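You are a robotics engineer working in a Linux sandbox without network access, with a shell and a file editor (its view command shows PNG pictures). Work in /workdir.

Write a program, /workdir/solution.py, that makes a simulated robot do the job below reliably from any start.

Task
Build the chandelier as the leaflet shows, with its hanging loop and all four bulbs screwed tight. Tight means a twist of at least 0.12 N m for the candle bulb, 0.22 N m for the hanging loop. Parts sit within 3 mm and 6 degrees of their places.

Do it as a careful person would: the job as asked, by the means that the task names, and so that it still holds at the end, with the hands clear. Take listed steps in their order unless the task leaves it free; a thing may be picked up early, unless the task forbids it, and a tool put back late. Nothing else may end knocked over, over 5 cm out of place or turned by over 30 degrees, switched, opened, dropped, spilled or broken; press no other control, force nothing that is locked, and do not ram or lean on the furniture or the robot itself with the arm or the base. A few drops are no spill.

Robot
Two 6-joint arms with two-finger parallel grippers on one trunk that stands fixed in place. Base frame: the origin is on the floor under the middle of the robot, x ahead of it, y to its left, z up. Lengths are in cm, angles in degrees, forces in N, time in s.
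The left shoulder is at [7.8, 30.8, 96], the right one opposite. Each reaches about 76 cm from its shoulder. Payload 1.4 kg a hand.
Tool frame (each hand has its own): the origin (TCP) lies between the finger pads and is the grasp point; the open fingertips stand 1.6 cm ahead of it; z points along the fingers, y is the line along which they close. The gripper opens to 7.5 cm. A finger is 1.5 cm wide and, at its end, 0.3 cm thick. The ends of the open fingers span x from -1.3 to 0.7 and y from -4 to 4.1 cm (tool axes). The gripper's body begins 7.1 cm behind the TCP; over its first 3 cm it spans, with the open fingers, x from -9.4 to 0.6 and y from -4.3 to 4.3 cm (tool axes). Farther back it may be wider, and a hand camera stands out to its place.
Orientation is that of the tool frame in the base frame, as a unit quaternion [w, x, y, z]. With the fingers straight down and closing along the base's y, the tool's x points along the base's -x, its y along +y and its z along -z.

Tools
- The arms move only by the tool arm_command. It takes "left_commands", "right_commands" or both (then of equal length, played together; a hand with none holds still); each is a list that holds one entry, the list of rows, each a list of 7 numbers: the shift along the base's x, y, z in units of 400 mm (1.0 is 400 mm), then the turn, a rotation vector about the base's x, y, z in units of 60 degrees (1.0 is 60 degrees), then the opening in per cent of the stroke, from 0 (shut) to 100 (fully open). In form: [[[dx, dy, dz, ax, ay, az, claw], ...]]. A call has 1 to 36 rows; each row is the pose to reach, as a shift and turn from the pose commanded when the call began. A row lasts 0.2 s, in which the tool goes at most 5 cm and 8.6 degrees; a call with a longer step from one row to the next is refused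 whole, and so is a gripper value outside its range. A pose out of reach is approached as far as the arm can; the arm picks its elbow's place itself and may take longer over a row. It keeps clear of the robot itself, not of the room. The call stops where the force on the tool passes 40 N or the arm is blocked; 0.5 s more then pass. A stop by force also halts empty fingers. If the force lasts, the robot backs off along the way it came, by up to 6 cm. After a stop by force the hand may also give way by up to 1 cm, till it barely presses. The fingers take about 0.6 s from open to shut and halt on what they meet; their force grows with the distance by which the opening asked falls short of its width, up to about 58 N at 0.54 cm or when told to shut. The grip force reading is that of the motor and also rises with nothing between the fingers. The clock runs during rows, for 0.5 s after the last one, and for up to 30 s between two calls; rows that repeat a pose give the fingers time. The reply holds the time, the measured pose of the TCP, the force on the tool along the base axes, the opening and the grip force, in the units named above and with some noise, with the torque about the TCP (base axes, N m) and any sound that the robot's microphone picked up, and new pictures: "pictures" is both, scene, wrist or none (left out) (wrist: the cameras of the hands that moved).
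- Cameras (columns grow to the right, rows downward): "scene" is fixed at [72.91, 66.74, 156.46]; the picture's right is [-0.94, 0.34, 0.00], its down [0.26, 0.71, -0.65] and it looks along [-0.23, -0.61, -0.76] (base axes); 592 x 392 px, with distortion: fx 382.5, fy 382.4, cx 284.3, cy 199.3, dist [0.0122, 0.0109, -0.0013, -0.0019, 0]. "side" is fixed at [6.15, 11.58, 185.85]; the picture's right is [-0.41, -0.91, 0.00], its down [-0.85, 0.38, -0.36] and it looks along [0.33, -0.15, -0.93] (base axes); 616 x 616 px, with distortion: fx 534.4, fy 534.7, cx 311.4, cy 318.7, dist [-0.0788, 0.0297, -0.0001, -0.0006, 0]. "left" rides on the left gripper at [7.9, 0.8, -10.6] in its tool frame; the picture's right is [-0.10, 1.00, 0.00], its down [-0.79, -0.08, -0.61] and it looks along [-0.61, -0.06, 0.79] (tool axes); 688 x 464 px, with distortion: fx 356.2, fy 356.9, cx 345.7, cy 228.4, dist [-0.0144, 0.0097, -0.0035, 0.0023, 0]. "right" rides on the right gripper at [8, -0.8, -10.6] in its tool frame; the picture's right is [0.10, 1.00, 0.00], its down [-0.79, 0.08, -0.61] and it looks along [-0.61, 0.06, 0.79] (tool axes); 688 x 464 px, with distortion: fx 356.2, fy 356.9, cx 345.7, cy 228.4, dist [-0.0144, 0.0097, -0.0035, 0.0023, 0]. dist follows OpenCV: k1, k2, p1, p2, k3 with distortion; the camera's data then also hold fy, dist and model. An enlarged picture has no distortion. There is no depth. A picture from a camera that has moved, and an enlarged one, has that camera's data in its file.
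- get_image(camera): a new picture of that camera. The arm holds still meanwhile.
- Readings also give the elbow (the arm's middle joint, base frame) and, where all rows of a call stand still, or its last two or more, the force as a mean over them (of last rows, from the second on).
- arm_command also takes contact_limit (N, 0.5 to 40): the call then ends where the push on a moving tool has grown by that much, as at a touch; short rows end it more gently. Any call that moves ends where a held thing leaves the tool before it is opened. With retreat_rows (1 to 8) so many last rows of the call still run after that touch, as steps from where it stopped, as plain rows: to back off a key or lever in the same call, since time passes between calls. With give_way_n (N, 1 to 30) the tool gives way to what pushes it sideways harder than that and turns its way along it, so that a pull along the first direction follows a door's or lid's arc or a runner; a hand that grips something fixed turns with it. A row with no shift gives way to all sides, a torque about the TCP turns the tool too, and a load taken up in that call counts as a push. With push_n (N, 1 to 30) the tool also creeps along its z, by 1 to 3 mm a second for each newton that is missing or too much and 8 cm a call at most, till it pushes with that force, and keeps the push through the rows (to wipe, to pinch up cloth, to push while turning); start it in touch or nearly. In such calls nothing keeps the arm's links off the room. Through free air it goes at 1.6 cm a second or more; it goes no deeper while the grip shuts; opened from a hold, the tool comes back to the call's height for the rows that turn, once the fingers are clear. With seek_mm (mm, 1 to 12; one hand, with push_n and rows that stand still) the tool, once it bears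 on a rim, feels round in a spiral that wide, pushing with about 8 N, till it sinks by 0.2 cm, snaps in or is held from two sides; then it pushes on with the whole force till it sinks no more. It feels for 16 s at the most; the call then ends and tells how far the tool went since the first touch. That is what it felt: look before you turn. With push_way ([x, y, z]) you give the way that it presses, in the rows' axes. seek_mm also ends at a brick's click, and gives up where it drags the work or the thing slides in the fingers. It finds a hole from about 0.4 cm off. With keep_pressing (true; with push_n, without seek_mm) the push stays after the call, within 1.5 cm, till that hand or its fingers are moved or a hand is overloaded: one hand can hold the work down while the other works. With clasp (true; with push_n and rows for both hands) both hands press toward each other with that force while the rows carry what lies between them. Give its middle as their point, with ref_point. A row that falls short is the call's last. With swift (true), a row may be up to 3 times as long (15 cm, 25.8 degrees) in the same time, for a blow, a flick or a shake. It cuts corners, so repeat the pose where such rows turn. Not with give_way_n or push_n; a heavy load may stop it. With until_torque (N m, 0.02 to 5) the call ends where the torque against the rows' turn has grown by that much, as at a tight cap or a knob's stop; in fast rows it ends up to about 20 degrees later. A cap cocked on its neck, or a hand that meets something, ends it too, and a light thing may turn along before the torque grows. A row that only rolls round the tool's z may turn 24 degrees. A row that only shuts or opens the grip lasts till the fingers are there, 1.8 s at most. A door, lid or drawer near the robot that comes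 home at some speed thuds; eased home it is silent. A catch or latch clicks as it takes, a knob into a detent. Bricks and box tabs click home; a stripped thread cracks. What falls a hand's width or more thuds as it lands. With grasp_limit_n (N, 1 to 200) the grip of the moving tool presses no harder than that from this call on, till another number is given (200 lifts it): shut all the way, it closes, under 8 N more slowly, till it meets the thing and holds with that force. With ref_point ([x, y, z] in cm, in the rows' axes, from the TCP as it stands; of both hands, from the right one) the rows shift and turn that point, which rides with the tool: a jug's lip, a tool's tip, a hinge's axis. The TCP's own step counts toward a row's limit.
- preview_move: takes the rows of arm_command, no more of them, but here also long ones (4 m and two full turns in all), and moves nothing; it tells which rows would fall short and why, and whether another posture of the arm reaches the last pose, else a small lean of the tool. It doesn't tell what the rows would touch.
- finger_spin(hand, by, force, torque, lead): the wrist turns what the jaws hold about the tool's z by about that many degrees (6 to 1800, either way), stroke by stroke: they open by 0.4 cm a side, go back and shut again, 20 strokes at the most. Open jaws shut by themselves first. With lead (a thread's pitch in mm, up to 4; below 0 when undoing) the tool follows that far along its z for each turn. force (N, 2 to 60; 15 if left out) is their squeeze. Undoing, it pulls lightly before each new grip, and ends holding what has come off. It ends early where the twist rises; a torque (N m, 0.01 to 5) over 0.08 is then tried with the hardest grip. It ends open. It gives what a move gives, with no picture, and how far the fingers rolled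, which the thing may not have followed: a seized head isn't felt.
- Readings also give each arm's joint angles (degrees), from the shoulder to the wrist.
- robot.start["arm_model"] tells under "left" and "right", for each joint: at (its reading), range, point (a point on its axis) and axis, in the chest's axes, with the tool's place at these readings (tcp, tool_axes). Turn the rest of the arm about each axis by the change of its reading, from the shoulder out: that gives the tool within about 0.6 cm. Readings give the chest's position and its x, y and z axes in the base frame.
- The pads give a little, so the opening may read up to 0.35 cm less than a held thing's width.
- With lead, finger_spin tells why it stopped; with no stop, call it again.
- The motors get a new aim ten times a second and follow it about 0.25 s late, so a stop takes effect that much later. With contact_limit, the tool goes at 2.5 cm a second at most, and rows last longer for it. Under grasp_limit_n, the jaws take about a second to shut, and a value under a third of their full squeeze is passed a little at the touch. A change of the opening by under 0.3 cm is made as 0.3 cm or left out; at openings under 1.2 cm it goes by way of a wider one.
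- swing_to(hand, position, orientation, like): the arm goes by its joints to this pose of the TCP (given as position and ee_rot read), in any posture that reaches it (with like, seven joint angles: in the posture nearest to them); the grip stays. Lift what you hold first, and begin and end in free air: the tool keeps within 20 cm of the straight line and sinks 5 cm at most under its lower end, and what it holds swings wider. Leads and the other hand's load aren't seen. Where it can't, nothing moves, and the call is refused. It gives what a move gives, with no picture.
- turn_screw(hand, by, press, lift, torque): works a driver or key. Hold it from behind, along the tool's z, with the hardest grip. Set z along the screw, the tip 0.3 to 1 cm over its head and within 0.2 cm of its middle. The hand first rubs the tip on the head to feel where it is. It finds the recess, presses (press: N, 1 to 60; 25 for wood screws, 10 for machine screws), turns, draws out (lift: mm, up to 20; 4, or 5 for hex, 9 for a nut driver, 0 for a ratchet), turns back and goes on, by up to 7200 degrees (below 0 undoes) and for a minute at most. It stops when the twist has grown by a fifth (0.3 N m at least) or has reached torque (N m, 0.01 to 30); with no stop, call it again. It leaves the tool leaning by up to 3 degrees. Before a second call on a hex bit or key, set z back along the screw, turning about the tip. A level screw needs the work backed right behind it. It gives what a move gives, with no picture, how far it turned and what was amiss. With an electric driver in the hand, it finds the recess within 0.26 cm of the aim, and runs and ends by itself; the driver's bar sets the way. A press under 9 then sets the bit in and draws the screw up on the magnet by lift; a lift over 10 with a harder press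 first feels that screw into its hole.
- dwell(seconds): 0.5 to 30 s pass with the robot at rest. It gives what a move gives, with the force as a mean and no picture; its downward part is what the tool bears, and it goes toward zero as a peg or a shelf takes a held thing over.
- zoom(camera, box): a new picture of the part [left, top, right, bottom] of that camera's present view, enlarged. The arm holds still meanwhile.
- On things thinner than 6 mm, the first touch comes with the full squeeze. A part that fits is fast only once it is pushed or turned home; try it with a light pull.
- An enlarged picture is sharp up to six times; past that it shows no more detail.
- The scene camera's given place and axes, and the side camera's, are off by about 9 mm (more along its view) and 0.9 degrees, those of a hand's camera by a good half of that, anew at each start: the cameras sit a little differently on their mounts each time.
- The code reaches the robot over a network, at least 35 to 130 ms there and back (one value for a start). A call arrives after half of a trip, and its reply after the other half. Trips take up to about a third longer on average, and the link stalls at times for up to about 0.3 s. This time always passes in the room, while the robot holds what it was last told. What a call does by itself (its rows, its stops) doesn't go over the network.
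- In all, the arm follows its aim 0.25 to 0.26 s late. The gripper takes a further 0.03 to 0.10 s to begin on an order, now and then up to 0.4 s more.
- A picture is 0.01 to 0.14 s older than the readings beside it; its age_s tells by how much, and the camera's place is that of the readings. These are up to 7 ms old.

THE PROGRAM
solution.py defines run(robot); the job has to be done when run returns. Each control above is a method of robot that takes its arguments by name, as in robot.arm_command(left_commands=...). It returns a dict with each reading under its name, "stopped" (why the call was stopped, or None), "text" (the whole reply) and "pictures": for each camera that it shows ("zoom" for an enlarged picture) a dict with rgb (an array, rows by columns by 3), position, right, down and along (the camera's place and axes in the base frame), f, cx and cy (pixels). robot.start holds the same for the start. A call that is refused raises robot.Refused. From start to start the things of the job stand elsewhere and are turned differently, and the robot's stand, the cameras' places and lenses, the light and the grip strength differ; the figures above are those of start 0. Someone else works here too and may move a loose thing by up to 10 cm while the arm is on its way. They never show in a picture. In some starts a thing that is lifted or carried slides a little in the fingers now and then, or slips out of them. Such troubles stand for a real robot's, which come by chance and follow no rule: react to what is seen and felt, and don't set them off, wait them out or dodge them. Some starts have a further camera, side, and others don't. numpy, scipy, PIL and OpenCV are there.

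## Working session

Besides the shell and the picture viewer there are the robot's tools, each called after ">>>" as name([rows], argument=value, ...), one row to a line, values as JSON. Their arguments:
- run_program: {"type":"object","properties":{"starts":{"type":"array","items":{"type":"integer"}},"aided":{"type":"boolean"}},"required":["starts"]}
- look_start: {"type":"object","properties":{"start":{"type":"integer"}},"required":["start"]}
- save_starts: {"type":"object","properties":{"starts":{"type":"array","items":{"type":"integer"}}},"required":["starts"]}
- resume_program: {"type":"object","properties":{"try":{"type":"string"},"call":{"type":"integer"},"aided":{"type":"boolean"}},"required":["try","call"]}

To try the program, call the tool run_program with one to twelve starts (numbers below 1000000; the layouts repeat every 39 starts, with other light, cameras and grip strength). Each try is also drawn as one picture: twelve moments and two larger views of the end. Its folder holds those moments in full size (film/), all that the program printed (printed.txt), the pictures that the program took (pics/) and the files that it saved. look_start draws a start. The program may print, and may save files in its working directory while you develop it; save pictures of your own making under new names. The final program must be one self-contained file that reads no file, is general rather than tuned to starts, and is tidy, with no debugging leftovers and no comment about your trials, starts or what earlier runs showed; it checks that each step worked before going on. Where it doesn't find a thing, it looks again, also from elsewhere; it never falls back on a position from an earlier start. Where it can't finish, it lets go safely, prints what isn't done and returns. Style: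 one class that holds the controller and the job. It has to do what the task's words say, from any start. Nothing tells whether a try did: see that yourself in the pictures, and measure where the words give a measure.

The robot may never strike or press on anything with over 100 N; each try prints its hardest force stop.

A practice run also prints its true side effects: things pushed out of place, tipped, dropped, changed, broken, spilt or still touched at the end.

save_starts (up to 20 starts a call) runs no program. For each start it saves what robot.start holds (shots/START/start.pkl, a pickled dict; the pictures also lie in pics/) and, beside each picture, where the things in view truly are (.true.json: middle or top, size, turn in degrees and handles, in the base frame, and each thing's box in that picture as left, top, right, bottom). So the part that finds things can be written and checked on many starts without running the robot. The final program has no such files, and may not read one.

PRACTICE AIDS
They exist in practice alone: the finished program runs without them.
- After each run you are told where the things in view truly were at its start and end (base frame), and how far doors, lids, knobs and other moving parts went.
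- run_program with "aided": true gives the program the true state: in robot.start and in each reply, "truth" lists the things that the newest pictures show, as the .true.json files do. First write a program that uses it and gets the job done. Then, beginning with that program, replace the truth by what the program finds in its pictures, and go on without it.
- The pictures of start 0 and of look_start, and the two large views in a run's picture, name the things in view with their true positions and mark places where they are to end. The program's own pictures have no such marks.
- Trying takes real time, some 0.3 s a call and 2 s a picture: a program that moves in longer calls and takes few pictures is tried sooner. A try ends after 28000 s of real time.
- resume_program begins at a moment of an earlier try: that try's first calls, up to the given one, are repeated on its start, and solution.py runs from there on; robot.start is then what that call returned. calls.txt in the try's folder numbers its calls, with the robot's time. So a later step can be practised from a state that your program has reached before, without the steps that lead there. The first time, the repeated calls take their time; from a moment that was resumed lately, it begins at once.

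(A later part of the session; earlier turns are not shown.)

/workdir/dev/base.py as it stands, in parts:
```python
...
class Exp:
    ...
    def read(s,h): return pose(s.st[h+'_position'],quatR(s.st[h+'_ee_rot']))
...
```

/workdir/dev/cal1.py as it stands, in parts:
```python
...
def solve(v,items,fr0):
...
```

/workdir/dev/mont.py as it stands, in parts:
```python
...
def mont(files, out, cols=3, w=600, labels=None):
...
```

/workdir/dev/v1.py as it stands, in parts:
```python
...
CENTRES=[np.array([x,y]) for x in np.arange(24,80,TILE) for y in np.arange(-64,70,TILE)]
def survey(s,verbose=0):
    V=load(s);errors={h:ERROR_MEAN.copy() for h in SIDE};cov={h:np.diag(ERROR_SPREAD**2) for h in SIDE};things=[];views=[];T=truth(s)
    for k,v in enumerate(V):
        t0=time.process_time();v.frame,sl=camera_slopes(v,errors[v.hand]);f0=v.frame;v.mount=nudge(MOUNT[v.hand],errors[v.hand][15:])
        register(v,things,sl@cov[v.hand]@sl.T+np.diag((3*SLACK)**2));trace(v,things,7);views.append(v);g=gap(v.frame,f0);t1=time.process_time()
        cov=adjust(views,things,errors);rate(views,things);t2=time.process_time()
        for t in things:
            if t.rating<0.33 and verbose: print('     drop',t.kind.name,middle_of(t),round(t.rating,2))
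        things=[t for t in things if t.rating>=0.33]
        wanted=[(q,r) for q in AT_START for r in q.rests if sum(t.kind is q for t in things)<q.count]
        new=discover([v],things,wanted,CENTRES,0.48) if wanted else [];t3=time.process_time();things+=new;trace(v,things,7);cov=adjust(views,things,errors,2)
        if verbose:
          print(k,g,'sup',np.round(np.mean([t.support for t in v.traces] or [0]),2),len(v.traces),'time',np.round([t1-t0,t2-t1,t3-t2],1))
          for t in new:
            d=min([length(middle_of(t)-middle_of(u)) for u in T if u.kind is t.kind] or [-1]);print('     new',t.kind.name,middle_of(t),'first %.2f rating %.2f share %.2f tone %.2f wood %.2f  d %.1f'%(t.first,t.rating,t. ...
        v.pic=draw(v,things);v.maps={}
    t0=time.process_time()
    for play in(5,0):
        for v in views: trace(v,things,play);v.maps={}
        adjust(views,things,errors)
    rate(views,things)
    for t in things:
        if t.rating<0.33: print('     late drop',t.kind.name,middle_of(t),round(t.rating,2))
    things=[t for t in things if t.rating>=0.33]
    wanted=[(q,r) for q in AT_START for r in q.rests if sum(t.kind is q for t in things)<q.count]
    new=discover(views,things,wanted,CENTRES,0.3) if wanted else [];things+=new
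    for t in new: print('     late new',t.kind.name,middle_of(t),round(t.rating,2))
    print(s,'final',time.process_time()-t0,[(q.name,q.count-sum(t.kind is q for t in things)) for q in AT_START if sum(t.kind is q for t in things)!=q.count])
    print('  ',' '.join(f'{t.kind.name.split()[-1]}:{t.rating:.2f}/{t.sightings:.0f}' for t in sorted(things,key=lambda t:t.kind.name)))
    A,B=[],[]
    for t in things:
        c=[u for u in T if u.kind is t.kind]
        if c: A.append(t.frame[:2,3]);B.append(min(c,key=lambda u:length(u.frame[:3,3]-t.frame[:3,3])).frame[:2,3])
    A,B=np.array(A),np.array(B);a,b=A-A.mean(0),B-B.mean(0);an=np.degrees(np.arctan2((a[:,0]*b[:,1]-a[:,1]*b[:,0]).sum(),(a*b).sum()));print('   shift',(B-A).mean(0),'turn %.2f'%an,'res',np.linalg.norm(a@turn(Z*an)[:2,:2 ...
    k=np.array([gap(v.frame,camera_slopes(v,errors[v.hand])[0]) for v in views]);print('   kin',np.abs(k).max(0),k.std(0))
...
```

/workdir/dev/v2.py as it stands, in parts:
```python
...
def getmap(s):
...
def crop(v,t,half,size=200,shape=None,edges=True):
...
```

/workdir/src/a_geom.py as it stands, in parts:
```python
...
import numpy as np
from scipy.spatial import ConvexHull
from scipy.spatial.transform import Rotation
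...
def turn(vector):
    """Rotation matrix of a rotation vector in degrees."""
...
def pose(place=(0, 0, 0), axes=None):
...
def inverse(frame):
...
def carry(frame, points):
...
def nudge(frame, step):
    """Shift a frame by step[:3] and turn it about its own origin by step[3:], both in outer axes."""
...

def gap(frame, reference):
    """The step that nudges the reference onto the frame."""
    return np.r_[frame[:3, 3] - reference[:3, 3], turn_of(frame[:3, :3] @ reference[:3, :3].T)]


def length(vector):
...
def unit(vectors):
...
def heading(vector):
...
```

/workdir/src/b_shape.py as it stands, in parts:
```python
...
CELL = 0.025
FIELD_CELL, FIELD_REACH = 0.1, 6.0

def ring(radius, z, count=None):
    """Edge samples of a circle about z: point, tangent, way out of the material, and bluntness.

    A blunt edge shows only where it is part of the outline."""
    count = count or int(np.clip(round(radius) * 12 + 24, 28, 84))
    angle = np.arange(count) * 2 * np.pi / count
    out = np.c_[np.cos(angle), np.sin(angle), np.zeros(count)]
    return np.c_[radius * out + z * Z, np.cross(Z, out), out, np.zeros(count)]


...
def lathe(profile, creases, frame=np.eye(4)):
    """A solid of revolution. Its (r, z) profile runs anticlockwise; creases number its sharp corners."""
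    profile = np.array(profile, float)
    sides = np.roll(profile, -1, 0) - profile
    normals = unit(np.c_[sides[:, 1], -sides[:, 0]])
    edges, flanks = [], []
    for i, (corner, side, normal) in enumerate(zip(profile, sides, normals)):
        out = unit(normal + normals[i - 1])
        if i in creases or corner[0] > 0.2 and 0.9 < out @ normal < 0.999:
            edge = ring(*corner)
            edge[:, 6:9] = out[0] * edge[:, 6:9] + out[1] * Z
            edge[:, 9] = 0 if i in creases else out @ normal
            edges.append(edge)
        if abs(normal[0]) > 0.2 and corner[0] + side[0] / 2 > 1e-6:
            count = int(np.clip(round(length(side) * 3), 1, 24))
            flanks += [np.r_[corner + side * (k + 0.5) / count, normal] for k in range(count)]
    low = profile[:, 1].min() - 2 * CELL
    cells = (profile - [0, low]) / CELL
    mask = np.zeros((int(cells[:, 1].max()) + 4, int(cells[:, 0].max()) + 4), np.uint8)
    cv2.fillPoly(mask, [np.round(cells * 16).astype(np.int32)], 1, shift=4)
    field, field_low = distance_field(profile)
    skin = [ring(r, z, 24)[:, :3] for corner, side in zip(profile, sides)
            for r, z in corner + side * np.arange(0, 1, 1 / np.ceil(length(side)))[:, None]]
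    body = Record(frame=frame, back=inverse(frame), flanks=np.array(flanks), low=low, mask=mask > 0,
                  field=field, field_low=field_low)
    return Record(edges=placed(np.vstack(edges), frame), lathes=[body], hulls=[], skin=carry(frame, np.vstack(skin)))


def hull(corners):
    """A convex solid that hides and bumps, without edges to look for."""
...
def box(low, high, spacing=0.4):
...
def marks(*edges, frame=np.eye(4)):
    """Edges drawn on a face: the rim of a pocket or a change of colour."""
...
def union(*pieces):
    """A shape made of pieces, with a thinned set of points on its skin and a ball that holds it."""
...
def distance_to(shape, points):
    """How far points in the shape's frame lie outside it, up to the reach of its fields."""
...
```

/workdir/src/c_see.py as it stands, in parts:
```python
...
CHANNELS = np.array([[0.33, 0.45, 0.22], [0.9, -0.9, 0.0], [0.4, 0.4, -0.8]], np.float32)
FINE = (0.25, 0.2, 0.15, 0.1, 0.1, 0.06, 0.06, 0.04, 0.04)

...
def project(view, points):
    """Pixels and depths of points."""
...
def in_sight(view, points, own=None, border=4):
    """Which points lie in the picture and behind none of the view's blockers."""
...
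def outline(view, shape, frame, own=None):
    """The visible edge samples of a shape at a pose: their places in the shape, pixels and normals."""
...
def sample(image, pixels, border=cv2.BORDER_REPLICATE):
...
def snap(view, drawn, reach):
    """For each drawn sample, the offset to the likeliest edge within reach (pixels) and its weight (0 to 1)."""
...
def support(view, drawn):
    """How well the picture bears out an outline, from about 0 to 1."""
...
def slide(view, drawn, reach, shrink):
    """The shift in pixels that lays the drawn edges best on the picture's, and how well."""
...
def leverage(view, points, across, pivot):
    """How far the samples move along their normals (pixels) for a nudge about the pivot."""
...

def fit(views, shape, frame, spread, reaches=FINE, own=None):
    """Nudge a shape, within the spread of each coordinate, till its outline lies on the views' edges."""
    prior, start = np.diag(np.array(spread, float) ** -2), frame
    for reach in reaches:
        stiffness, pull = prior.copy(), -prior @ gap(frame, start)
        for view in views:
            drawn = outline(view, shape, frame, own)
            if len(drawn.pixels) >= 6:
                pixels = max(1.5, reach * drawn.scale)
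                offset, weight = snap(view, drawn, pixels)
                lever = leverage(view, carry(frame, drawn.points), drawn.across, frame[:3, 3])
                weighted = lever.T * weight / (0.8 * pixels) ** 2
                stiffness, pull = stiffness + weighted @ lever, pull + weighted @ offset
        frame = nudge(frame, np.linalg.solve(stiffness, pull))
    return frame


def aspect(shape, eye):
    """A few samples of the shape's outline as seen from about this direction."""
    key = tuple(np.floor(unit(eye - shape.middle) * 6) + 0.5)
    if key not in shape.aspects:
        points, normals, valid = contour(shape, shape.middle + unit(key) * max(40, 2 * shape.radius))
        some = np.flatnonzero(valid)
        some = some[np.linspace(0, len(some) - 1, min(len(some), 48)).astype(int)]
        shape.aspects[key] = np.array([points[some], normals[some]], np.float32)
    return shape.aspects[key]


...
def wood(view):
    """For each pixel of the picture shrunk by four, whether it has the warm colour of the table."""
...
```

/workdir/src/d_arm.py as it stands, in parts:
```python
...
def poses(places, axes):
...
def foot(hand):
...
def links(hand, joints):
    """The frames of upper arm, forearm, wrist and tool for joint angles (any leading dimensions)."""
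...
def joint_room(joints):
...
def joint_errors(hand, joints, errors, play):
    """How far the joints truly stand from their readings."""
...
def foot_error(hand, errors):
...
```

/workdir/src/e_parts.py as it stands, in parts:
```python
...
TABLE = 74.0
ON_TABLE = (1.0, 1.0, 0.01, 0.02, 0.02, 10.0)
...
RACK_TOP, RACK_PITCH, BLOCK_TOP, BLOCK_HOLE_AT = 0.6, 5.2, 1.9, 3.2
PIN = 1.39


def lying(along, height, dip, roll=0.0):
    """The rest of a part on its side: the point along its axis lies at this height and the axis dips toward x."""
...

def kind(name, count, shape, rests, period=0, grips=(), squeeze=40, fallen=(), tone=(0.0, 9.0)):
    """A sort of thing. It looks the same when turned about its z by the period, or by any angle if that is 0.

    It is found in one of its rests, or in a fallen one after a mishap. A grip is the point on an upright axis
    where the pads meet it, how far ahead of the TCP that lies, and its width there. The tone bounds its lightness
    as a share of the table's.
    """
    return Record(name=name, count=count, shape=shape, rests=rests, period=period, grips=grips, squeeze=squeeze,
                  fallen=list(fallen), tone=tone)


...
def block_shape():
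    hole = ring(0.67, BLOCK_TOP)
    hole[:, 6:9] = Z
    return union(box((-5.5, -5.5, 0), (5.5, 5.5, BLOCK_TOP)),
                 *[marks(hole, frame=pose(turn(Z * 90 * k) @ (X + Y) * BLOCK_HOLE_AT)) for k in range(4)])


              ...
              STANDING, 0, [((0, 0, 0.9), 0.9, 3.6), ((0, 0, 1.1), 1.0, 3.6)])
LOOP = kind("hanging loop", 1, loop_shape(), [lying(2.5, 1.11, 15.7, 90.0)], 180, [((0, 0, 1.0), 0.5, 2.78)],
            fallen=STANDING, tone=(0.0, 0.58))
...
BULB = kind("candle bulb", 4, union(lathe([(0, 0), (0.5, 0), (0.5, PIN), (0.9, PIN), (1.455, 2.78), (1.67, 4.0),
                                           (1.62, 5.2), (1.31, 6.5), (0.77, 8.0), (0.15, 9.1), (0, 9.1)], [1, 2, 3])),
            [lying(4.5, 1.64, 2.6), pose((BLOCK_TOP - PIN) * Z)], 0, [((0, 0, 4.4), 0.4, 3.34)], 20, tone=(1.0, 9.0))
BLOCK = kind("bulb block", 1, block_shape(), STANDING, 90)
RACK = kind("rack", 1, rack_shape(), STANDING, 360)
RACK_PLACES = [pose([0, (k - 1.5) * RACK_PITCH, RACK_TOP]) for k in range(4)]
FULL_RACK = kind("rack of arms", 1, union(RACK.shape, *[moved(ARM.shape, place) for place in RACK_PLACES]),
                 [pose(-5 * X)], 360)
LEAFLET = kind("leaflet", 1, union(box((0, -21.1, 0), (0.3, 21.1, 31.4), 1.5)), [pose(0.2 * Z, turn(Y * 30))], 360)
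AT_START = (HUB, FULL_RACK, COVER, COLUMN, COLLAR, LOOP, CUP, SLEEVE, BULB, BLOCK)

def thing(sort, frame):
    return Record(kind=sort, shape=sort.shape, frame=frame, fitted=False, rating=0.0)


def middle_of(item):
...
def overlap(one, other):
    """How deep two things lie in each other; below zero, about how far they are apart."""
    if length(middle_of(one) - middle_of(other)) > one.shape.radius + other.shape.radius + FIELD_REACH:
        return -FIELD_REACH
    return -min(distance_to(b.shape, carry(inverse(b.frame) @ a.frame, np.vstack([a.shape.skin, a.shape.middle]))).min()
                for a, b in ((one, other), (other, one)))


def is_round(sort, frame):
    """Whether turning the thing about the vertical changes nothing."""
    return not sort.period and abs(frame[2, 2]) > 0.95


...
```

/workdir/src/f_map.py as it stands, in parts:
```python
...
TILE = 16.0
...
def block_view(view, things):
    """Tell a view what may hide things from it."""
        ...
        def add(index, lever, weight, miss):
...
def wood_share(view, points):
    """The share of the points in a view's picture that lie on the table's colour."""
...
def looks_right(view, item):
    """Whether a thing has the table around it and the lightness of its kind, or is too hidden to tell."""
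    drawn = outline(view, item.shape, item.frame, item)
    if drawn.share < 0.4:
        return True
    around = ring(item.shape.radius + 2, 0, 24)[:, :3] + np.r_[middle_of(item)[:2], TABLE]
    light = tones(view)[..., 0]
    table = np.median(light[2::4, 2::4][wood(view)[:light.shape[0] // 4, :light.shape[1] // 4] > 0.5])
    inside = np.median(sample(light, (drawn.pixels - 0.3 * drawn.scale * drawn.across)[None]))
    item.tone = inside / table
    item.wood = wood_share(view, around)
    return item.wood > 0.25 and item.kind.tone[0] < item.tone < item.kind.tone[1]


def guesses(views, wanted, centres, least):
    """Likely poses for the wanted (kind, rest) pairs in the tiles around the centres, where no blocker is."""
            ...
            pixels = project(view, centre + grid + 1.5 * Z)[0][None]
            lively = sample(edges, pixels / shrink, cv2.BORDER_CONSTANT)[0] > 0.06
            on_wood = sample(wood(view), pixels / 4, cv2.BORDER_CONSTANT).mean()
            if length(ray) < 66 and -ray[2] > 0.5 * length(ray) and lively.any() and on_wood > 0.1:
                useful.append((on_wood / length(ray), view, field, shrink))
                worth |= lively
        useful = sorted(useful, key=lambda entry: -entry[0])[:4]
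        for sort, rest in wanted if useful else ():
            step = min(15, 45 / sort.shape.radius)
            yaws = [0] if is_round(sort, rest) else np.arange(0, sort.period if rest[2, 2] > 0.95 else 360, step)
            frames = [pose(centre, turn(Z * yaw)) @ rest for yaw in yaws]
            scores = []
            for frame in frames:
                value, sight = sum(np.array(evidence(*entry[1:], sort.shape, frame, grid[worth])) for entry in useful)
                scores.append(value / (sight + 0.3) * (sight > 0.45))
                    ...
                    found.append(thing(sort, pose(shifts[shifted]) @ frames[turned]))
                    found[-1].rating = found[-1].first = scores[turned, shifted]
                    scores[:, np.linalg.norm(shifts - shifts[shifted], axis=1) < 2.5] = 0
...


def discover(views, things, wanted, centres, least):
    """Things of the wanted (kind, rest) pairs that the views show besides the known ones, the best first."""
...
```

```bash
cd /workdir; python - <<'E'
s=open('src/a_geom.py').read()
s=s.replace('''def gap(frame, reference):''','''def raised(frames, height):
    return pose(height * Z) @ frames


def spun(frame, point, angle):
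    """A frame turned about the vertical through a point."""
    return pose(point, turn(Z * angle)) @ pose(-np.asarray(point)) @ frame


def gap(frame, reference):''')
open('src/a_geom.py','w').write(s)

s=open('src/b_shape.py').read()
s=s.replace("FIELD_CELL, FIELD_REACH = 0.1, 6.0","FIELD_CELL, FIELD_REACH = 0.1, 9.0")
open('src/b_shape.py','w').write(s)

s=open('src/c_see.py').read()
a=s.index("def fit(views");b=s.index("def aspect(")
s=s[:a]+'''def fit(views, shape, frame, spread, reaches=FINE, own=None, pivot=None, play=0.0):
    """Nudge a shape about a pivot, within the spread of each coordinate, till its outline lies on the views' edges.

    With play (cm) it is first slid that far over the first view."""
    centre = pose(shape.middle if pivot is None else pivot)
    prior, start = np.diag(np.array(spread, float) ** -2), frame @ centre
    for stage, reach in enumerate((0.1,) * (play > 0) + tuple(reaches)):
        sliding = play > 0 and stage == 0
        pivot = frame @ centre
        stiffness, pull = prior.copy(), -prior @ gap(pivot, start)
        for view in views[:1] if sliding else views:
            drawn = outline(view, shape, frame, own)
            if len(drawn.pixels) >= 6:
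                pixels = max(1.5, reach * drawn.scale)
                lever = leverage(view, carry(frame, drawn.points), drawn.across, pivot[:3, 3])
                if sliding:
                    shift = slide(view, drawn, play * drawn.scale, max(1, int(drawn.scale / 10)))[0]
                    offset, weight, lever[:, 3:] = drawn.across @ shift, 1.0, 0.0
                else:
                    offset, weight = snap(view, drawn, pixels)
                weighted = lever.T * weight * min(1, 12 / reach / len(lever)) / (0.8 * pixels) ** 2
                stiffness, pull = stiffness + weighted @ lever, pull + weighted @ offset
        frame = nudge(pivot, np.linalg.solve(stiffness, pull)) @ inverse(centre)
    return frame


def rating_of(views, shape, frame, own=None):
    """The support for a shape at a pose over the views, and how many whole outlines of it they show."""
    drawings = [outline(view, shape, frame, own) for view in views]
    shares = sum(drawn.share for drawn in drawings)
    return sum(support(view, drawn) * drawn.share for view, drawn in zip(views, drawings)) / max(shares, 1e-3), shares


def best_fit(views, shape, frames, spread, reaches=FINE, own=None, **how):
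    """The best of the fits that begin at these poses, with its rating and the outlines in sight."""
    fits = [fit(views, shape, frame, spread, reaches, own, **how) for frame in frames]
    return max(((frame, *rating_of(views, shape, frame, own)) for frame in fits),
               key=lambda result: result[1] * min(result[2], 0.8) ** 0.3)


'''+s[b:]
s=s.replace("""FINE = (""","""COARSE = (0.5, 0.4, 0.3, 0.2, 0.15)
FINE = (""")
open('src/c_see.py','w').write(s)

s=open('src/e_parts.py').read()
s=s.replace('''def kind(name, count, shape, rests, period=0, grips=(), squeeze=40, fallen=(), tone=(0.0, 9.0)):''','''def kind(name, count, shape, rests, period=0, grips=(), squeeze=40, fallen=(), tone=(0.0, 9.0), yaws=None):''')
s=s.replace('''    as a share of the table's.
''','''    as a share of the table's, and the yaws how it may be turned.
''')
s=s.replace("fallen=list(fallen), tone=tone)","fallen=list(fallen), tone=tone, yaws=yaws, grasps=None)")
s=s.replace("[lying(4.5, 1.64, 2.6), pose((BLOCK_TOP - PIN) * Z)], 0, [((0, 0, 4.4), 0.4, 3.34)], 20, tone=(1.0, 9.0))","[lying(4.5, 1.64, 2.6)], 0, [((0, 0, 4.4), 0.4, 3.34)], 20, tone=(0.7, 9.0))")
s=s.replace("[((0, 0, 1.0), 0.5, 2.78)]","[((0, 0, 0.85), 0.5, 2.72)]")
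s=s.replace("""    return union(box((-5.5, -5.5, 0), (5.5, 5.5, BLOCK_TOP)),
                 *[marks(hole, frame=pose(turn(Z * 90 * k) @ (X + Y) * BLOCK_HOLE_AT)) for k in range(4)])""",
"""    return union(box((-5.5, -5.5, 0), (5.5, 5.5, BLOCK_TOP)), *[marks(hole, frame=place) for place in BLOCK_HOLES])""")
s=s.replace("PIN = 1.39\n","PIN = 1.39\nRACK_PLACES = [pose([0, (k - 1.5) * RACK_PITCH, RACK_TOP]) for k in range(4)]\nBLOCK_HOLES = [pose(turn(Z * 90 * k) @ (X + Y) * BLOCK_HOLE_AT) for k in range(4)]\n")
s=s.replace("STANDING, 360)\nRACK_PLACES = [pose([0, (k - 1.5) * RACK_PITCH, RACK_TOP]) for k in range(4)]\n","STANDING, 360)\n")
s=s.replace("[pose(0.2 * Z, turn(Y * 30))], 360)","[pose(0.2 * Z, turn(Y * 30))], 360,\n               yaws=(-16, 16))")
s=s.replace('''def thing(sort, frame):
    return Record(kind=sort, shape=sort.shape, frame=frame, fitted=False, rating=0.0)''','''def thing(sort, frame, holder=None):
    """A thing of a kind: loose, standing in a holder, or on a seat of the chandelier."""
    return Record(kind=sort, shape=sort.shape, frame=frame, holder=holder, seat=None, rating=0.0, sightings=0.0)''')
s=s.replace('''    if length(middle_of(one) - middle_of(other)) > one.shape.radius + other.shape.radius + FIELD_REACH:
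''','''    apart = length(middle_of(one) - middle_of(other)) - one.shape.radius - other.shape.radius
    if apart > FIELD_REACH or one.holder is other or other.holder is one:
''')
s=s.replace('''def is_round(sort, frame):
    """Whether turning the thing about the vertical changes nothing."""
    return not sort.period and abs(frame[2, 2]) > 0.95
''','''def is_upright(frame):
    return abs(frame[2, 2]) > 0.95


def is_round(sort, frame):
    """Whether turning the thing about the vertical changes nothing."""
    return not sort.period and is_upright(frame)
''')
open('src/e_parts.py','w').write(s)

s=open('src/f_map.py').read()
s=s.replace('''    item.tone = inside / table
    item.wood = wood_share(view, around)
    return item.wood > 0.25 and item.kind.tone[0] < item.tone < item.kind.tone[1]
''','''    return wood_share(view, around) > 0.25 and item.kind.tone[0] < inside / table < item.kind.tone[1]
''')
s=s.replace('''            step = min(15, 45 / sort.shape.radius)
            yaws = [0] if is_round(sort, rest) else np.arange(0, sort.period if rest[2, 2] > 0.95 else 360, step)
''','''            span = sort.yaws or (0, sort.period if is_upright(rest) else 360)
            yaws = [0] if is_round(sort, rest) else np.arange(*span, min(15, 45 / sort.shape.radius))
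''')
s=s.replace("found[-1].rating = found[-1].first = scores","found[-1].rating = scores")
a=s.index("def discover(")
s=s[:a]+'''def views_of(views, item, count=4):
    """The nearest views that show a thing."""
    good = [view for view in views if in_sight(view, carry(item.frame, item.shape.skin[::3]), item).mean() > 0.3]
    return sorted(good, key=lambda view: length(view.frame[:3, 3] - middle_of(item)))[:count]


def polish(views, item, spread=ON_TABLE, play=0.0):
    """Fit a thing closely. One that lies on its side is also tried turned, shifted and end for end."""
    frames = [item.frame]
    if not is_upright(item.frame) and item.kind.yaws is None:
        along = unit(item.frame[:3, 2] * (1, 1, 0))
        frames += [pose(along * shift) @ spun(item.frame, middle_of(item), angle)
                   for angle, shift in ((-12, 0), (12, 0), (0, -0.6), (0, 0.6), (180, -0.3), (180, 0.3))]
    item.frame, item.rating, item.sightings = best_fit(views, item.shape, frames, spread, COARSE + FINE[3:6], item, play=play)


def discover(views, things, wanted, centres, least):
    """Things of the wanted (kind, rest) pairs that the views show besides the known ones, the best first."""
    for view in views:
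        block_view(view, things)
    rough = sorted(guesses(views, wanted, centres, 0.45 * least), key=lambda item: -item.rating)
    if any(sort is BULB for sort, _ in wanted):
        rough += [thing(BULB, raised(block.frame @ hole, BLOCK_TOP - PIN), block)
                  for block in things if block.kind is BLOCK for hole in BLOCK_HOLES]
    found = []
    for item in rough:
        good = views_of(views, item)
        if good and (item.holder or sum(other.kind is item.kind for other, _ in found) < item.kind.count + 2):
            item.frame, item.rating, item.sightings = best_fit(good, item.shape, [item.frame], ON_TABLE, COARSE)
            if item.rating * min(1, item.sightings / 0.8) > 0.75 * least:
                polish(good, item)
            if item.rating * min(1, item.sightings / 0.8) > least and looks_right(good[0], item):
                found.append((item, good))
    kept = []
    for item, good in sorted(found, key=lambda entry: -entry[0].rating * entry[0].shape.radius ** 0.2):
        for view in good:
            block_view(view, list(things) + kept)
        apart = all(overlap(item, other) < 0.35 for other in list(things) + kept)
        if apart and rating_of(good, item.shape, item.frame)[1] > 0.65 * item.sightings:
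            kept.append(item)
    return kept


def table_bounds(views):
    """The near edge and the two ends of the table, where the views' wood colour ends."""
    xs, ys = np.arange(8.0, 56.0), np.arange(-90.0, 90.0)
    grid = np.dstack([*np.meshgrid(xs, ys, indexing="ij"), np.full((len(xs), len(ys)), TABLE)])
    votes = np.zeros(grid.shape[:2])
    for view in views:
        seen = in_sight(view, grid.reshape(-1, 3)).reshape(votes.shape)
        votes += seen * (2 * sample(wood(view), project(view, grid)[0] / 4 - 0.375) - 1)
    votes = np.clip(votes, -1, 1) - 0.05
    along = np.cumsum(votes[xs > 30].sum(0))
    right, left = along[ys < 0].argmin(), (ys < 0).sum() + along[ys >= 0].argmax()
    near = np.cumsum(votes[:, right:left].sum(1)).argmin()
    return Record(near=xs[near] + 0.5, right=ys[right] + 0.5, left=ys[left] + 0.5)
'''
open('src/f_map.py','w').write(s)
E
cat > src/g_room.py <<'E'
# ---------------------------------------------------------------- room to move

# Balls (x, y, z, radius) that fill the links. A finger's are in rows: z, radius, first x, last x, count.
FINGER_ROWS = ((1.3, 0.2, -0.45, 0.45, 2), (0.6, 0.27, -1.15, 0.45, 3), (-0.3, 0.35, -1.85, 0.35, 3),
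               (-1.4, 0.45, -2.8, 0.25, 3), (-2.8, 0.75, -3.8, 0.0, 3), (-4.5, 1.1, -5.6, -0.4, 3), (-5.8, 1.35, -8.2, -0.7, 4))
BODY_BALLS = ([(x, y, -8.3, 1.5) for x in (-8, -5.7, -3.2, -0.9) for y in (-3, -1, 1, 3)]
              + [(-4.45, 0, -11.5, 3.1), (-4.45, 0, -15.5, 3.1), (-8.3, 0, -10.2, 1.6), (8.3, 0, -12, 2.5)]
              + [(x, 0, -12.5, 0.9) for x in (1, 3, 5)])
LINK_BALLS = (np.array([(0, 0, UPPER_ARM, 5.0)]), np.array([(x, 0, 6, 4.8) for x in (0, 6, 12, 18)], float),
              np.array([(0, 0, 0, 4.6), (3, 0, -WRIST, 3.9), (7, 0, -WRIST, 3.9)]))
PARK = np.array([-45.0, -35.0, 115.0, 75.0, 90.0, 0.0])
YAWS, TILTS = np.arange(-180, 180, 15.0), np.arange(-82.5, 83, 7.5)


def hand_balls(opening):
    fingers = [(x, side * (opening / 2 + radius), z, radius) for z, radius, first, last, count in FINGER_ROWS
               for x in np.linspace(first, last, count) for side in (1, -1)]
    balls = np.array(fingers + BODY_BALLS)
    balls[:, 3] += 0.04 * np.maximum(-balls[:, 2], 0)
    return balls


def arm_balls(hand, joints, errors, tool_balls):
    """Centres and radii of the balls of an arm for each row of joint readings."""
    frames = foot_error(hand, errors) @ np.array(links(hand, joints + joint_errors(hand, joints, errors, 0.0)))
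    balls = (*LINK_BALLS, tool_balls)
    centres = [some[:, :3] @ frame[:, :3, :3].transpose(0, 2, 1) + frame[:, None, :3, 3] for frame, some in zip(frames, balls)]
    return np.concatenate(centres, 1), np.vstack(balls)[:, 3]


def clearances(centres, radii, obstacles):
    """For each row of balls, the room between them and each obstacle."""
    result = np.full((len(centres), len(obstacles)), FIELD_REACH)
    points = centres.reshape(-1, 3)
    squares, sizes = (points ** 2).sum(1), np.tile(radii, len(centres))
    for k, item in enumerate(obstacles):
        middle = middle_of(item)
        near = np.flatnonzero(squares - 2 * points @ middle + middle @ middle < (item.shape.radius + sizes + 4) ** 2)
        if len(near):
            room = np.full(len(points), FIELD_REACH)
            room[near] = distance_to(item.shape, carry(inverse(item.frame), points[near])) - sizes[near]
            result[:, k] = room.reshape(len(centres), -1).min(1)
    return result


def trunk_for(hand):
    """The robot as this hand has to avoid it: its plate, mast and the arms' feet, and the other arm at rest."""
    centres, radii = arm_balls(OTHER[hand], PARK[None], ERROR_MEAN, hand_balls(STROKE))
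    blocks = [((-30, -44, 60), (15.5, 44, 90)), ((-8, -6, 90), (6, 6, 190)),
              ((centres[0] - radii[:, None]).min(0), (centres[0] + radii[:, None]).max(0))]
    blocks += [(foot(side) - (5.5, 5.5, 6), foot(side) + (5.5, 5.5, 5)) for side in SIDE]
    shape = union(*[hull(list(itertools.product(*zip(*block)))) for block in blocks])
    return Record(shape=shape, frame=np.eye(4))


def grasps_of(sort):
    """The ways to hold a kind, by grip, tilt and yaw: the tool's pose in the thing's frame, and what each costs."""
    if sort.grasps is None:
        axes = aim(YAWS[None, :], TILTS[:, None])
        tools = np.array([poses(np.array(point) - ahead * axes[..., 2], axes) for point, ahead, _ in sort.grips])
        balls = hand_balls(sort.grips[0][2])
        centres = balls[:, :3] @ np.swapaxes(tools[..., :3, :3], -1, -2) + tools[..., None, :3, 3]
        room = (distance_to(sort.shape, centres.reshape(-1, 3)).reshape(centres.shape[:-1]) - balls[:, 3]).min(-1)
        costs = np.where(room > -0.3, (TILTS[:, None] / 45) ** 2, np.inf) + 0.2 * np.arange(len(tools))[:, None, None]
        sort.grasps = Record(tools=tools, costs=costs, width=sort.grips[0][2])
    return sort.grasps


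def hover_over(item):
    """How far the hand rises from a thing till its fingers are clear of it."""
    top = carry(item.frame, item.shape.skin)[:, 2].max()
    return float(np.clip(top - carry(item.frame, item.kind.grips[0][0])[2] + 2.8, 4.5, 7.5))


def joint_steps(hand, start, end, stride):
    """Joint angles from start to end, so close that the tool goes a stride (cm) or twice as many degrees at most."""
    tools = links(hand, np.linspace(start, end, 9))[3]
    shift = np.linalg.norm(np.diff(tools[:, :3, 3], axis=0), axis=1).max()
    cosine = ((tools[1:, :3, :3] * tools[:-1, :3, :3]).sum((1, 2)).min() - 1) / 2
    count = 8 * max(shift, np.degrees(np.arccos(min(cosine, 1))) / 2) / stride
    return np.linspace(start, end, int(count) + 2)[1:]


def find_way(hand, start, goal, free, random):
    """Joint angles to pass between two postures, such that free() holds all along; None if there is no way."""
    def passable(one, other):
        return free(joint_steps(hand, one, other, 0.9)).all()

    if passable(start, goal):
        return [goal]
    for count in (150, 500):
        share = np.clip(random.uniform(-0.5, 1.5, (count, 1)), 0, 1)
        stray = random.normal((0, -0.9, -0.7, 0.5, 0, 0), (0.8, 1, 1, 1, 0.5, 0.6), (count, 6))
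        nodes = start + share * (goal - start) + stray * random.uniform(2, 8 + count / 25, (count, 1))
        nodes = nodes[joint_room(nodes) > 2]
        nodes = np.vstack([start, goal, nodes[free(nodes)]])
        weights = np.linalg.norm((nodes[:, None] - nodes[None]) * (1, 1, 0.9, 0.5, 0.4, 0.3), axis=2) + 6
        weights += weights ** 2 / 400
        proven = set()
        for _ in range(count):
            distance, before = dijkstra(weights, indices=1, return_predecessors=True)
            if np.isinf(distance[0]):
                break
            way = [0]
            while way[-1] != 1:
                way.append(before[way[-1]])
            legs = sorted(set(zip(way, way[1:])) - proven, key=min)
            blocked = next((leg for leg in legs if not passable(*nodes[list(leg)]) or proven.add(leg)), None)
            if blocked is None:
                return list(nodes[way[1:]])
            weights[blocked] = weights[blocked[::-1]] = np.inf
    return None
E
sed -i 's/^from scipy.spatial import ConvexHull/from scipy.sparse.csgraph import dijkstra\nfrom scipy.spatial import ConvexHull/' src/a_geom.py
cd dev; python - <<'E'
s=open('v1.py').read()
s=s.replace("""'first %.2f rating %.2f share %.2f tone %.2f wood %.2f  d %.1f'%(t.first,t.rating,t.sightings,getattr(t,'tone',-1),getattr(t,'wood',-1),d))""","""'rating %.2f share %.2f d %.1f'%(t.rating,t.sightings,d))""")
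s=s.replace("""    for t in new: print('     late new'""","""    t1=time.process_time();L=discover(views,things,[(LEAFLET,LEAFLET.rests[0])],[c for c in CENTRES if c[0]>50 and abs(c[1])<30],0.25);print('leaflet',[(l.frame[:3,3],round(heading(l.frame[:3,0]),1),round(l.rating,2)) for l in L],time.process_time()-t1);things+=L[:1]
    for v in views: block_view(v,things)
    r=[t for t in things if t.kind is FULL_RACK][0];b=table_bounds(views);x0,y0=r.frame[0,3]-7.8,r.frame[1,3]+4.95;print('bounds',b,round(b.near-x0,1),round(b.left-y0,1),round(b.right-y0,1))
    for t in new: print('     late new'""")
open('v1.py','w').write(s)
E
(OMP_NUM_THREADS=1 python v1.py 0 9 1 2 3 > /tmp/a.txt 2>&1 &  OMP_NUM_THREADS=1 python v1.py 0 7 8 13 17 > /tmp/b.txt 2>&1; wait); cat /tmp/a.txt /tmp/b.txt | grep -v -e kin -e shift
```

```text
leaflet [(array([69.56, 11.71, 74.2 ]), 0.7, np.float64(0.75)), (array([69.57,  9.12, 74.2 ]), 0.8, np.float64(0.66))] 1.4576156609999984
bounds namespace(near=np.float64(20.5), right=np.float64(-60.5), left=np.float64(69.5)) -8.0 38.9 -91.1
9 final 4.281556259999995 []
   collar:0.74/6 block:0.83/5 bulb:0.68/7 bulb:0.63/6 bulb:0.69/5 bulb:0.61/6 cup:0.66/6 cup:0.66/7 cup:0.65/5 cup:0.64/5 sleeve:0.74/8 sleeve:0.77/7 sleeve:0.76/7 sleeve:0.72/5 loop:0.57/5 hub:0.79/5 cover:0.80/4 leaflet:0.75/1 column:0.61/3 arms:0.65/5
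leaflet [(array([67.16, -8.67, 74.2 ]), -4.3, np.float64(0.81)), (array([ 65.9 , -19.91,  74.2 ]), -4.4, np.float64(0.74)), (array([67.11, -8.18, 74.2 ]), -3.5, np.float64(0.43))] 1.2920410549999986
bounds namespace(near=np.float64(20.5), right=np.float64(-74.5), left=np.float64(55.5)) -7.2 39.5 -90.5
1 final 3.916844838000003 []
   collar:0.74/2 block:0.89/4 bulb:0.57/5 bulb:0.63/5 bulb:0.77/4 bulb:0.34/4 cup:0.66/5 cup:0.68/8 cup:0.64/5 cup:0.70/6 sleeve:0.76/6 sleeve:0.74/4 sleeve:0.75/5 sleeve:0.82/2 loop:0.56/4 hub:0.82/6 cover:0.81/4 leaflet:0.81/1 column:0.67/4 arms:0.67/4
leaflet [(array([62.6 ,  2.08, 74.2 ]), 1.0, np.float64(0.8))] 1.103997524999997
bounds namespace(near=np.float64(16.5), right=np.float64(-69.5), left=np.float64(60.5)) -7.4 39.4 -90.6
2 final 3.709301198999995 []
   collar:0.72/5 block:0.86/4 bulb:0.67/8 bulb:0.61/6 bulb:0.45/7 bulb:0.44/5 cup:0.68/7 cup:0.71/4 cup:0.67/6 cup:0.68/6 sleeve:0.77/7 sleeve:0.69/5 sleeve:0.73/7 sleeve:0.78/4 loop:0.56/5 hub:0.81/6 cover:0.80/2 leaflet:0.80/1 column:0.61/6 arms:0.67/3
leaflet [(array([68.58,  9.03, 74.2 ]), 2.0, np.float64(0.79)), (array([68.24, 16.31, 74.2 ]), 1.2, np.float64(0.54))] 1.2707427130000042
bounds namespace(near=np.float64(20.5), right=np.float64(-60.5), left=np.float64(70.5)) -8.0 39.4 -91.6
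3 final 3.8794651400000078 []
   collar:0.70/7 block:0.85/6 bulb:0.54/8 bulb:0.63/8 bulb:0.60/7 bulb:0.58/8 cup:0.65/7 cup:0.65/5 cup:0.64/5 cup:0.65/4 sleeve:0.71/7 sleeve:0.74/7 sleeve:0.69/6 sleeve:0.66/6 loop:0.56/7 hub:0.78/6 cover:0.78/4 leaflet:0.79/1 column:0.64/6 arms:0.63/5
leaflet [(array([58.19,  9.23, 74.2 ]), -4.7, np.float64(0.78)), (array([57.27, -1.83, 74.2 ]), -4.7, np.float64(0.56))] 0.8977354829999982
bounds namespace(near=np.float64(15.5), right=np.float64(-65.5), left=np.float64(65.5)) -7.8 39.6 -91.4
7 final 11.487775704999997 [('candle bulb', 1)]
   collar:0.73/6 block:0.84/4 bulb:0.50/6 bulb:0.53/7 bulb:0.61/6 cup:0.67/7 cup:0.68/7 cup:0.66/6 cup:0.66/4 sleeve:0.69/5 sleeve:0.70/5 sleeve:0.62/5 sleeve:0.75/6 loop:0.56/7 hub:0.80/7 cover:0.81/4 leaflet:0.78/1 column:0.64/7 arms:0.67/4
leaflet [(array([72.63, -7.  , 74.2 ]), 3.6, np.float64(0.7))] 1.1313907210000025
bounds namespace(near=np.float64(25.5), right=np.float64(-74.5), left=np.float64(55.5)) -7.6 39.2 -90.8
8 final 3.577785390999992 []
   collar:0.77/5 block:0.90/5 bulb:0.52/5 bulb:0.63/6 bulb:0.61/4 bulb:0.61/5 cup:0.68/7 cup:0.68/5 cup:0.67/5 cup:0.67/6 sleeve:0.73/7 sleeve:0.72/5 sleeve:0.71/4 sleeve:0.72/5 loop:0.59/5 hub:0.82/7 cover:0.82/4 leaflet:0.70/1 column:0.62/7 arms:0.67/4
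leaflet [(array([64.52,  7.97, 74.2 ]), 1.2, np.float64(0.31)), (array([64.43, 10.46, 74.2 ]), -0.2, np.float64(0.27))] 1.1749097990000053
bounds namespace(near=np.float64(16.5), right=np.float64(-74.5), left=np.float64(55.5)) -7.0 39.5 -90.5
13 final 3.7825609330000134 []
   collar:0.73/6 block:0.90/3 bulb:0.59/5 bulb:0.40/6 bulb:0.46/8 bulb:0.49/3 cup:0.68/7 cup:0.67/5 cup:0.66/6 cup:0.67/4 sleeve:0.74/7 sleeve:0.74/6 sleeve:0.66/6 sleeve:0.74/5 loop:0.58/5 hub:0.81/6 cover:0.81/4 leaflet:0.31/1 column:0.66/6 arms:0.67/5
leaflet [(array([ 71.77, -20.5 ,  74.2 ]), 4.5, np.float64(0.69)), (array([70.89, -9.4 , 74.2 ]), 4.4, np.float64(0.68))] 1.1329710410000189
bounds namespace(near=np.float64(26.5), right=np.float64(-65.5), left=np.float64(64.5)) -7.1 38.7 -91.3
     late new candle bulb [ 48.81 -22.8   75.64] 0.5
     late new candle bulb [ 72.95 -27.31  75.64] 0.33
17 final 15.024101092999985 [('candle bulb', -1)]
   collar:0.74/4 block:0.88/6 bulb:0.61/7 bulb:0.58/7 bulb:0.55/5 bulb:0.50/3 bulb:0.33/2 cup:0.66/7 cup:0.66/8 cup:0.67/6 cup:0.65/6 sleeve:0.75/7 sleeve:0.76/7 sleeve:0.71/5 sleeve:0.78/4 loop:0.68/7 hub:0.80/7 cover:0.81/4 leaflet:0.69/1 column:0.63/6 arms:0.66/5
```

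```bash
cd /workdir; python - <<'E'
s=open('src/b_shape.py').read()
s=s.replace("count = count or int(np.clip(round(radius) * 12 + 24, 28, 84))","count = count or int(np.clip(radius * 20, 12, 84))")
s=s.replace("count = int(np.clip(round(length(side) * 3), 1, 24))","count = int(np.clip(round(length(side) * 3.5), 1, 24))")
open('src/b_shape.py','w').write(s)
s=open('src/f_map.py').read()
a=s.index("def table_bounds(")
s=s[:a]+'''def wood_votes(views, points):
    """For a grid of points: 1 where the views show wood, -1 where they show something else, 0 where unseen."""
    votes = np.zeros(points.shape[:2])
    for view in views:
        seen = in_sight(view, points.reshape(-1, 3)).reshape(votes.shape)
        votes += seen * (2 * sample(wood(view), project(view, points)[0] / 4 - 0.375) - 1)
    return np.clip(votes, -1, 1)


def table_bounds(views):
    """The near edge and the two ends of the table."""
    xs, ys = np.arange(8.0, 56.0), np.arange(-90.0, 90.0)
    votes = wood_votes(views, np.dstack([*np.meshgrid(xs, ys, indexing="ij"), np.full((len(xs), len(ys)), TABLE)])) - 0.05
    along = np.cumsum(votes[xs > 30].sum(0))
    right, left = along[ys < 0].argmin(), (ys < 0).sum() + along[ys >= 0].argmax()
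    near = np.cumsum(votes[:, right:left].sum(1)).argmin()
    return Record(near=xs[near] + 0.5, right=ys[right] + 0.5, left=ys[left] + 0.5, top=TABLE)


def find_leaflet(views, things):
    """The leaflet, if it shows. Its edges give its plane, and the wood beside it gives its two ends."""
    centres = [(x, y) for x in (58, 58 + TILE) for y in np.arange(-1.5, 2) * TILE]
    found = discover(views, things, [(LEAFLET, LEAFLET.rests[0])], centres, 0.2)[:1]
    for leaflet in found:
        for view in views:
            block_view(view, things)
        shifts = np.arange(-45, 45.1, 0.5)
        votes = wood_votes(views, carry(leaflet.frame, [[(0, y, z) for y in shifts] for z in (1, 2, 3)])).sum(0)
        leaflet.frame = leaflet.frame @ pose(Y * shifts[np.convolve(votes, np.ones(4 * 21 + 1), "same").argmin()])
        polish(views_of(views, leaflet), leaflet, play=0.8)
    return found
'''
open('src/f_map.py','w').write(s)
s=open('dev/v1.py').read()
s=s.replace("L=discover(views,things,[(LEAFLET,LEAFLET.rests[0])],[c for c in CENTRES if c[0]>50 and abs(c[1])<30],0.25)","L=find_leaflet(views,things)")
s=s.replace("""    t0=time.process_time()
    for play in(5,0):
""","""    t0=time.process_time()
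    for play in(5,0):
        for v in views: block_view(v,things)
        for t in things:
            if not is_upright(t.frame) and play: polish(views_of(views,t),t)
""")
open('dev/v1.py','w').write(s)
E
cd dev;(OMP_NUM_THREADS=1 python v1.py 0 9 1 2 3 > /tmp/a.txt 2>&1 &  OMP_NUM_THREADS=1 python v1.py 0 7 8 13 17 > /tmp/b.txt 2>&1; wait); cat /tmp/a.txt /tmp/b.txt | grep -v -e kin -e shift -e bounds;  OMP_NUM_THREADS=1 python v2.py "candle bulb" 6 1 9 1 2 3 7 8 13 17
```

```text
leaflet [(array([69.59, 11.78, 74.2 ]), 0.8, np.float64(0.77))] 1.3354615119999949
     late new oak column [ 31.2  -28.33  77.9 ] 0.59
9 final 6.280765638999998 []
   collar:0.73/6 block:0.80/5 bulb:0.76/7 bulb:0.71/6 bulb:0.70/5 bulb:0.70/6 cup:0.64/6 cup:0.65/7 cup:0.63/5 cup:0.61/5 sleeve:0.71/8 sleeve:0.75/7 sleeve:0.74/7 sleeve:0.69/5 loop:0.59/5 hub:0.81/5 cover:0.81/4 leaflet:0.77/1 column:0.59/3 arms:0.63/5
leaflet [(array([67.08, -8.66, 74.2 ]), -4.5, np.float64(0.85))] 1.3036898269999995
1 final 4.930318712999998 []
   collar:0.71/2 block:0.86/4 bulb:0.69/6 bulb:0.72/5 bulb:0.81/4 bulb:0.61/4 cup:0.65/6 cup:0.67/8 cup:0.62/6 cup:0.69/6 sleeve:0.74/6 sleeve:0.73/5 sleeve:0.72/4 sleeve:0.83/2 loop:0.58/4 hub:0.83/6 cover:0.82/4 leaflet:0.85/1 column:0.61/4 arms:0.67/4
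     late drop candle sleeve [39.35 25.64 76.6 ] 0.09
leaflet [(array([62.57,  2.07, 74.2 ]), 1.0, np.float64(0.8))] 1.2028177319999998
     late new candle sleeve [ 25.82 -40.87  76.6 ] 0.79
2 final 7.0225539879999985 []
   collar:0.72/5 block:0.84/4 bulb:0.74/8 bulb:0.72/6 bulb:0.60/7 bulb:0.56/5 cup:0.66/7 cup:0.68/4 cup:0.65/6 cup:0.66/6 sleeve:0.75/7 sleeve:0.66/5 sleeve:0.70/7 sleeve:0.79/3 loop:0.59/5 hub:0.83/6 cover:0.82/2 leaflet:0.80/1 column:0.54/6 arms:0.67/3
leaflet [(array([68.38,  9.33, 74.2 ]), 1.1, np.float64(0.82))] 1.9400342180000223
3 final 6.358589581999993 []
   collar:0.68/7 block:0.81/6 bulb:0.65/8 bulb:0.71/8 bulb:0.67/8 bulb:0.69/7 cup:0.64/5 cup:0.63/7 cup:0.62/5 cup:0.63/4 sleeve:0.68/7 sleeve:0.71/7 sleeve:0.66/6 sleeve:0.62/6 loop:0.58/7 hub:0.79/6 cover:0.80/4 leaflet:0.82/1 column:0.59/6 arms:0.61/5
leaflet [(array([58.19,  9.23, 74.2 ]), -4.7, np.float64(0.78))] 1.1801153020000044
7 final 13.056508683999997 [('candle bulb', 1)]
   collar:0.71/6 block:0.81/4 bulb:0.62/6 bulb:0.63/7 bulb:0.70/6 cup:0.65/7 cup:0.66/7 cup:0.64/6 cup:0.63/4 sleeve:0.65/5 sleeve:0.66/5 sleeve:0.57/5 sleeve:0.74/5 loop:0.58/7 hub:0.81/7 cover:0.83/4 leaflet:0.78/1 column:0.59/7 arms:0.67/4
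leaflet [(array([72.7 , -7.05, 74.2 ]), 3.9, np.float64(0.75))] 1.5273506979999922
8 final 5.318395124999995 []
   collar:0.74/5 block:0.88/5 bulb:0.73/6 bulb:0.71/4 bulb:0.64/5 bulb:0.70/5 cup:0.66/7 cup:0.66/5 cup:0.65/5 cup:0.65/6 sleeve:0.70/7 sleeve:0.70/5 sleeve:0.69/4 sleeve:0.69/5 loop:0.60/5 hub:0.83/7 cover:0.83/4 leaflet:0.75/1 column:0.57/7 arms:0.67/5
leaflet [(array([ 64.92, -12.89,  74.2 ]), 0.8, np.float64(0.73))] 1.3349818970000058
13 final 5.494500393999999 []
   collar:0.72/6 block:0.86/4 bulb:0.69/5 bulb:0.60/8 bulb:0.62/7 bulb:0.61/3 cup:0.67/7 cup:0.66/5 cup:0.64/6 cup:0.64/4 sleeve:0.71/7 sleeve:0.70/6 sleeve:0.62/6 sleeve:0.71/5 loop:0.61/5 hub:0.83/6 cover:0.83/4 leaflet:0.73/1 column:0.63/6 arms:0.68/5
leaflet [(array([70.51, -9.51, 74.2 ]), 4.4, np.float64(0.73))] 1.5565081279999902
17 final 6.678660819000015 []
   collar:0.74/4 block:0.85/6 bulb:0.71/7 bulb:0.68/7 bulb:0.57/6 bulb:0.66/5 cup:0.65/7 cup:0.66/6 cup:0.64/8 cup:0.63/6 sleeve:0.73/8 sleeve:0.74/7 sleeve:0.67/5 sleeve:0.76/4 loop:0.68/7 hub:0.81/7 cover:0.83/4 leaflet:0.73/1 column:0.58/6 arms:0.65/5
```

View /workdir/dev/m1.png

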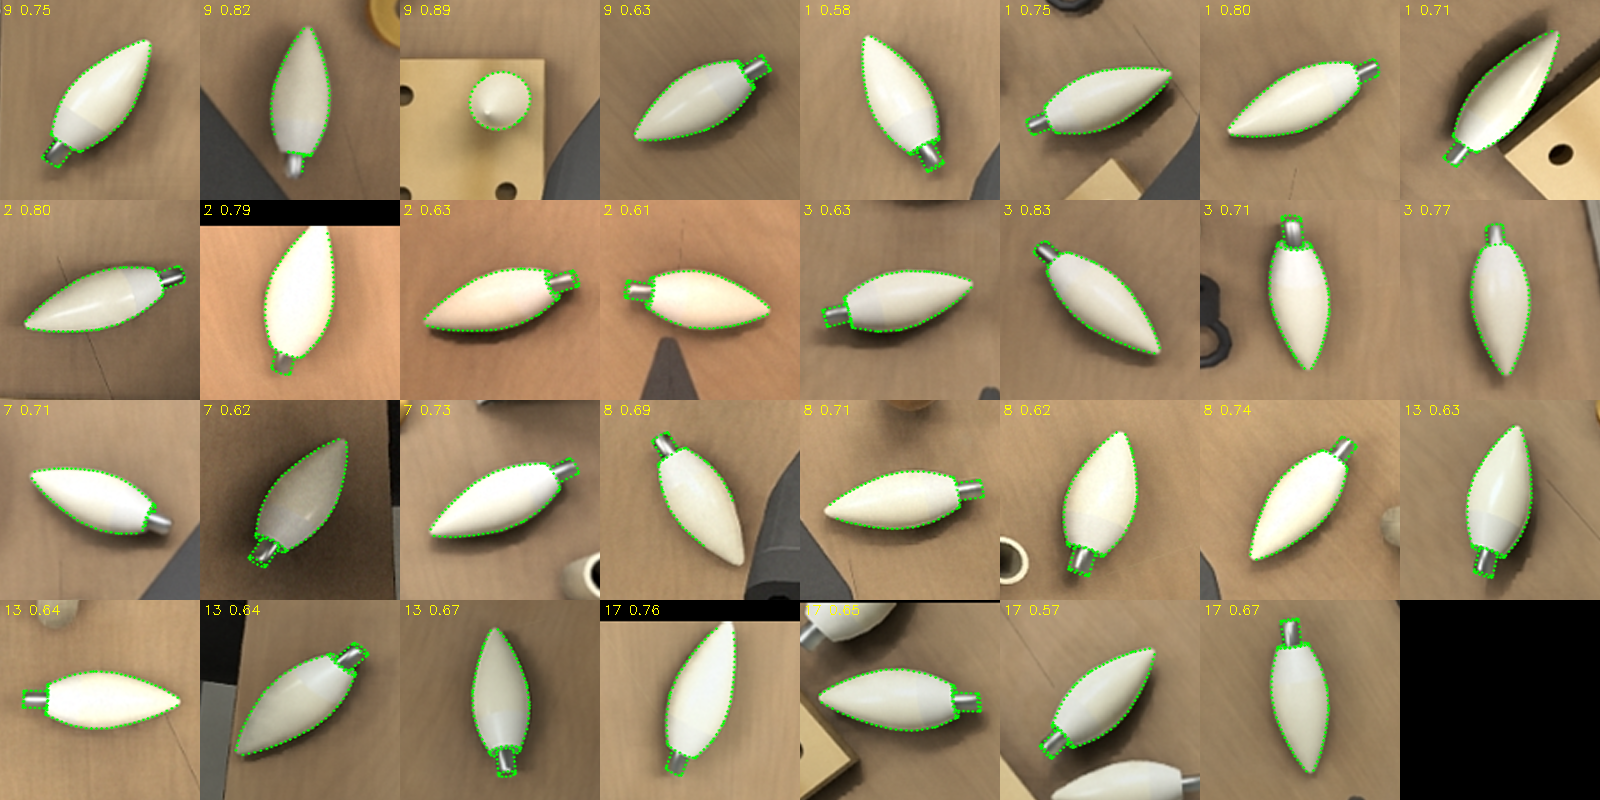

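```bash
cd /workdir/dev; cat > /tmp/d4.py <<'E'
import sys; sys.path.insert(0,'/workdir/dev')
from v2 import *
V,T,_=getmap(7)
rough=guesses(V,[(BULB,BULB.rests[0])],[(20,-32)],0.05)
ims=[]
for t in rough:
    g=views_of(V,t);r=t.rating
    if not g: continue
    polish(g,t);print(middle_of(t),r,t.rating,t.sightings,[looks_right(v,t) for v in g],max(overlap(t,o) for o in T));ims+=[crop(v,t,8) for v in g]
t=thing(BULB,pose([20,-32,74])@BULB.rests[0]);ims+=[crop(V[k],t,10,edges=False) for k in(0,11,12,15,16,18)]
mont(ims,'m1.png',8,200)
E
OMP_NUM_THREADS=1 python /tmp/d4.py
```

```text
[ 27.05 -28.86  75.64] 0.50811857 0.3228836689799304 1.726731601731602 [np.False_, np.False_, True] 1.2608011960983276
[ 25.68 -28.91  75.64] 0.47012404 0.2987045121043787 1.3780788177339902 [np.False_, np.False_] 1.2608011960983276
[ 18.8  -27.19  75.64] 0.4089489 0.366244212817724 1.9094065656565657 [np.True_, True, np.True_] -0.09973534196615219
```

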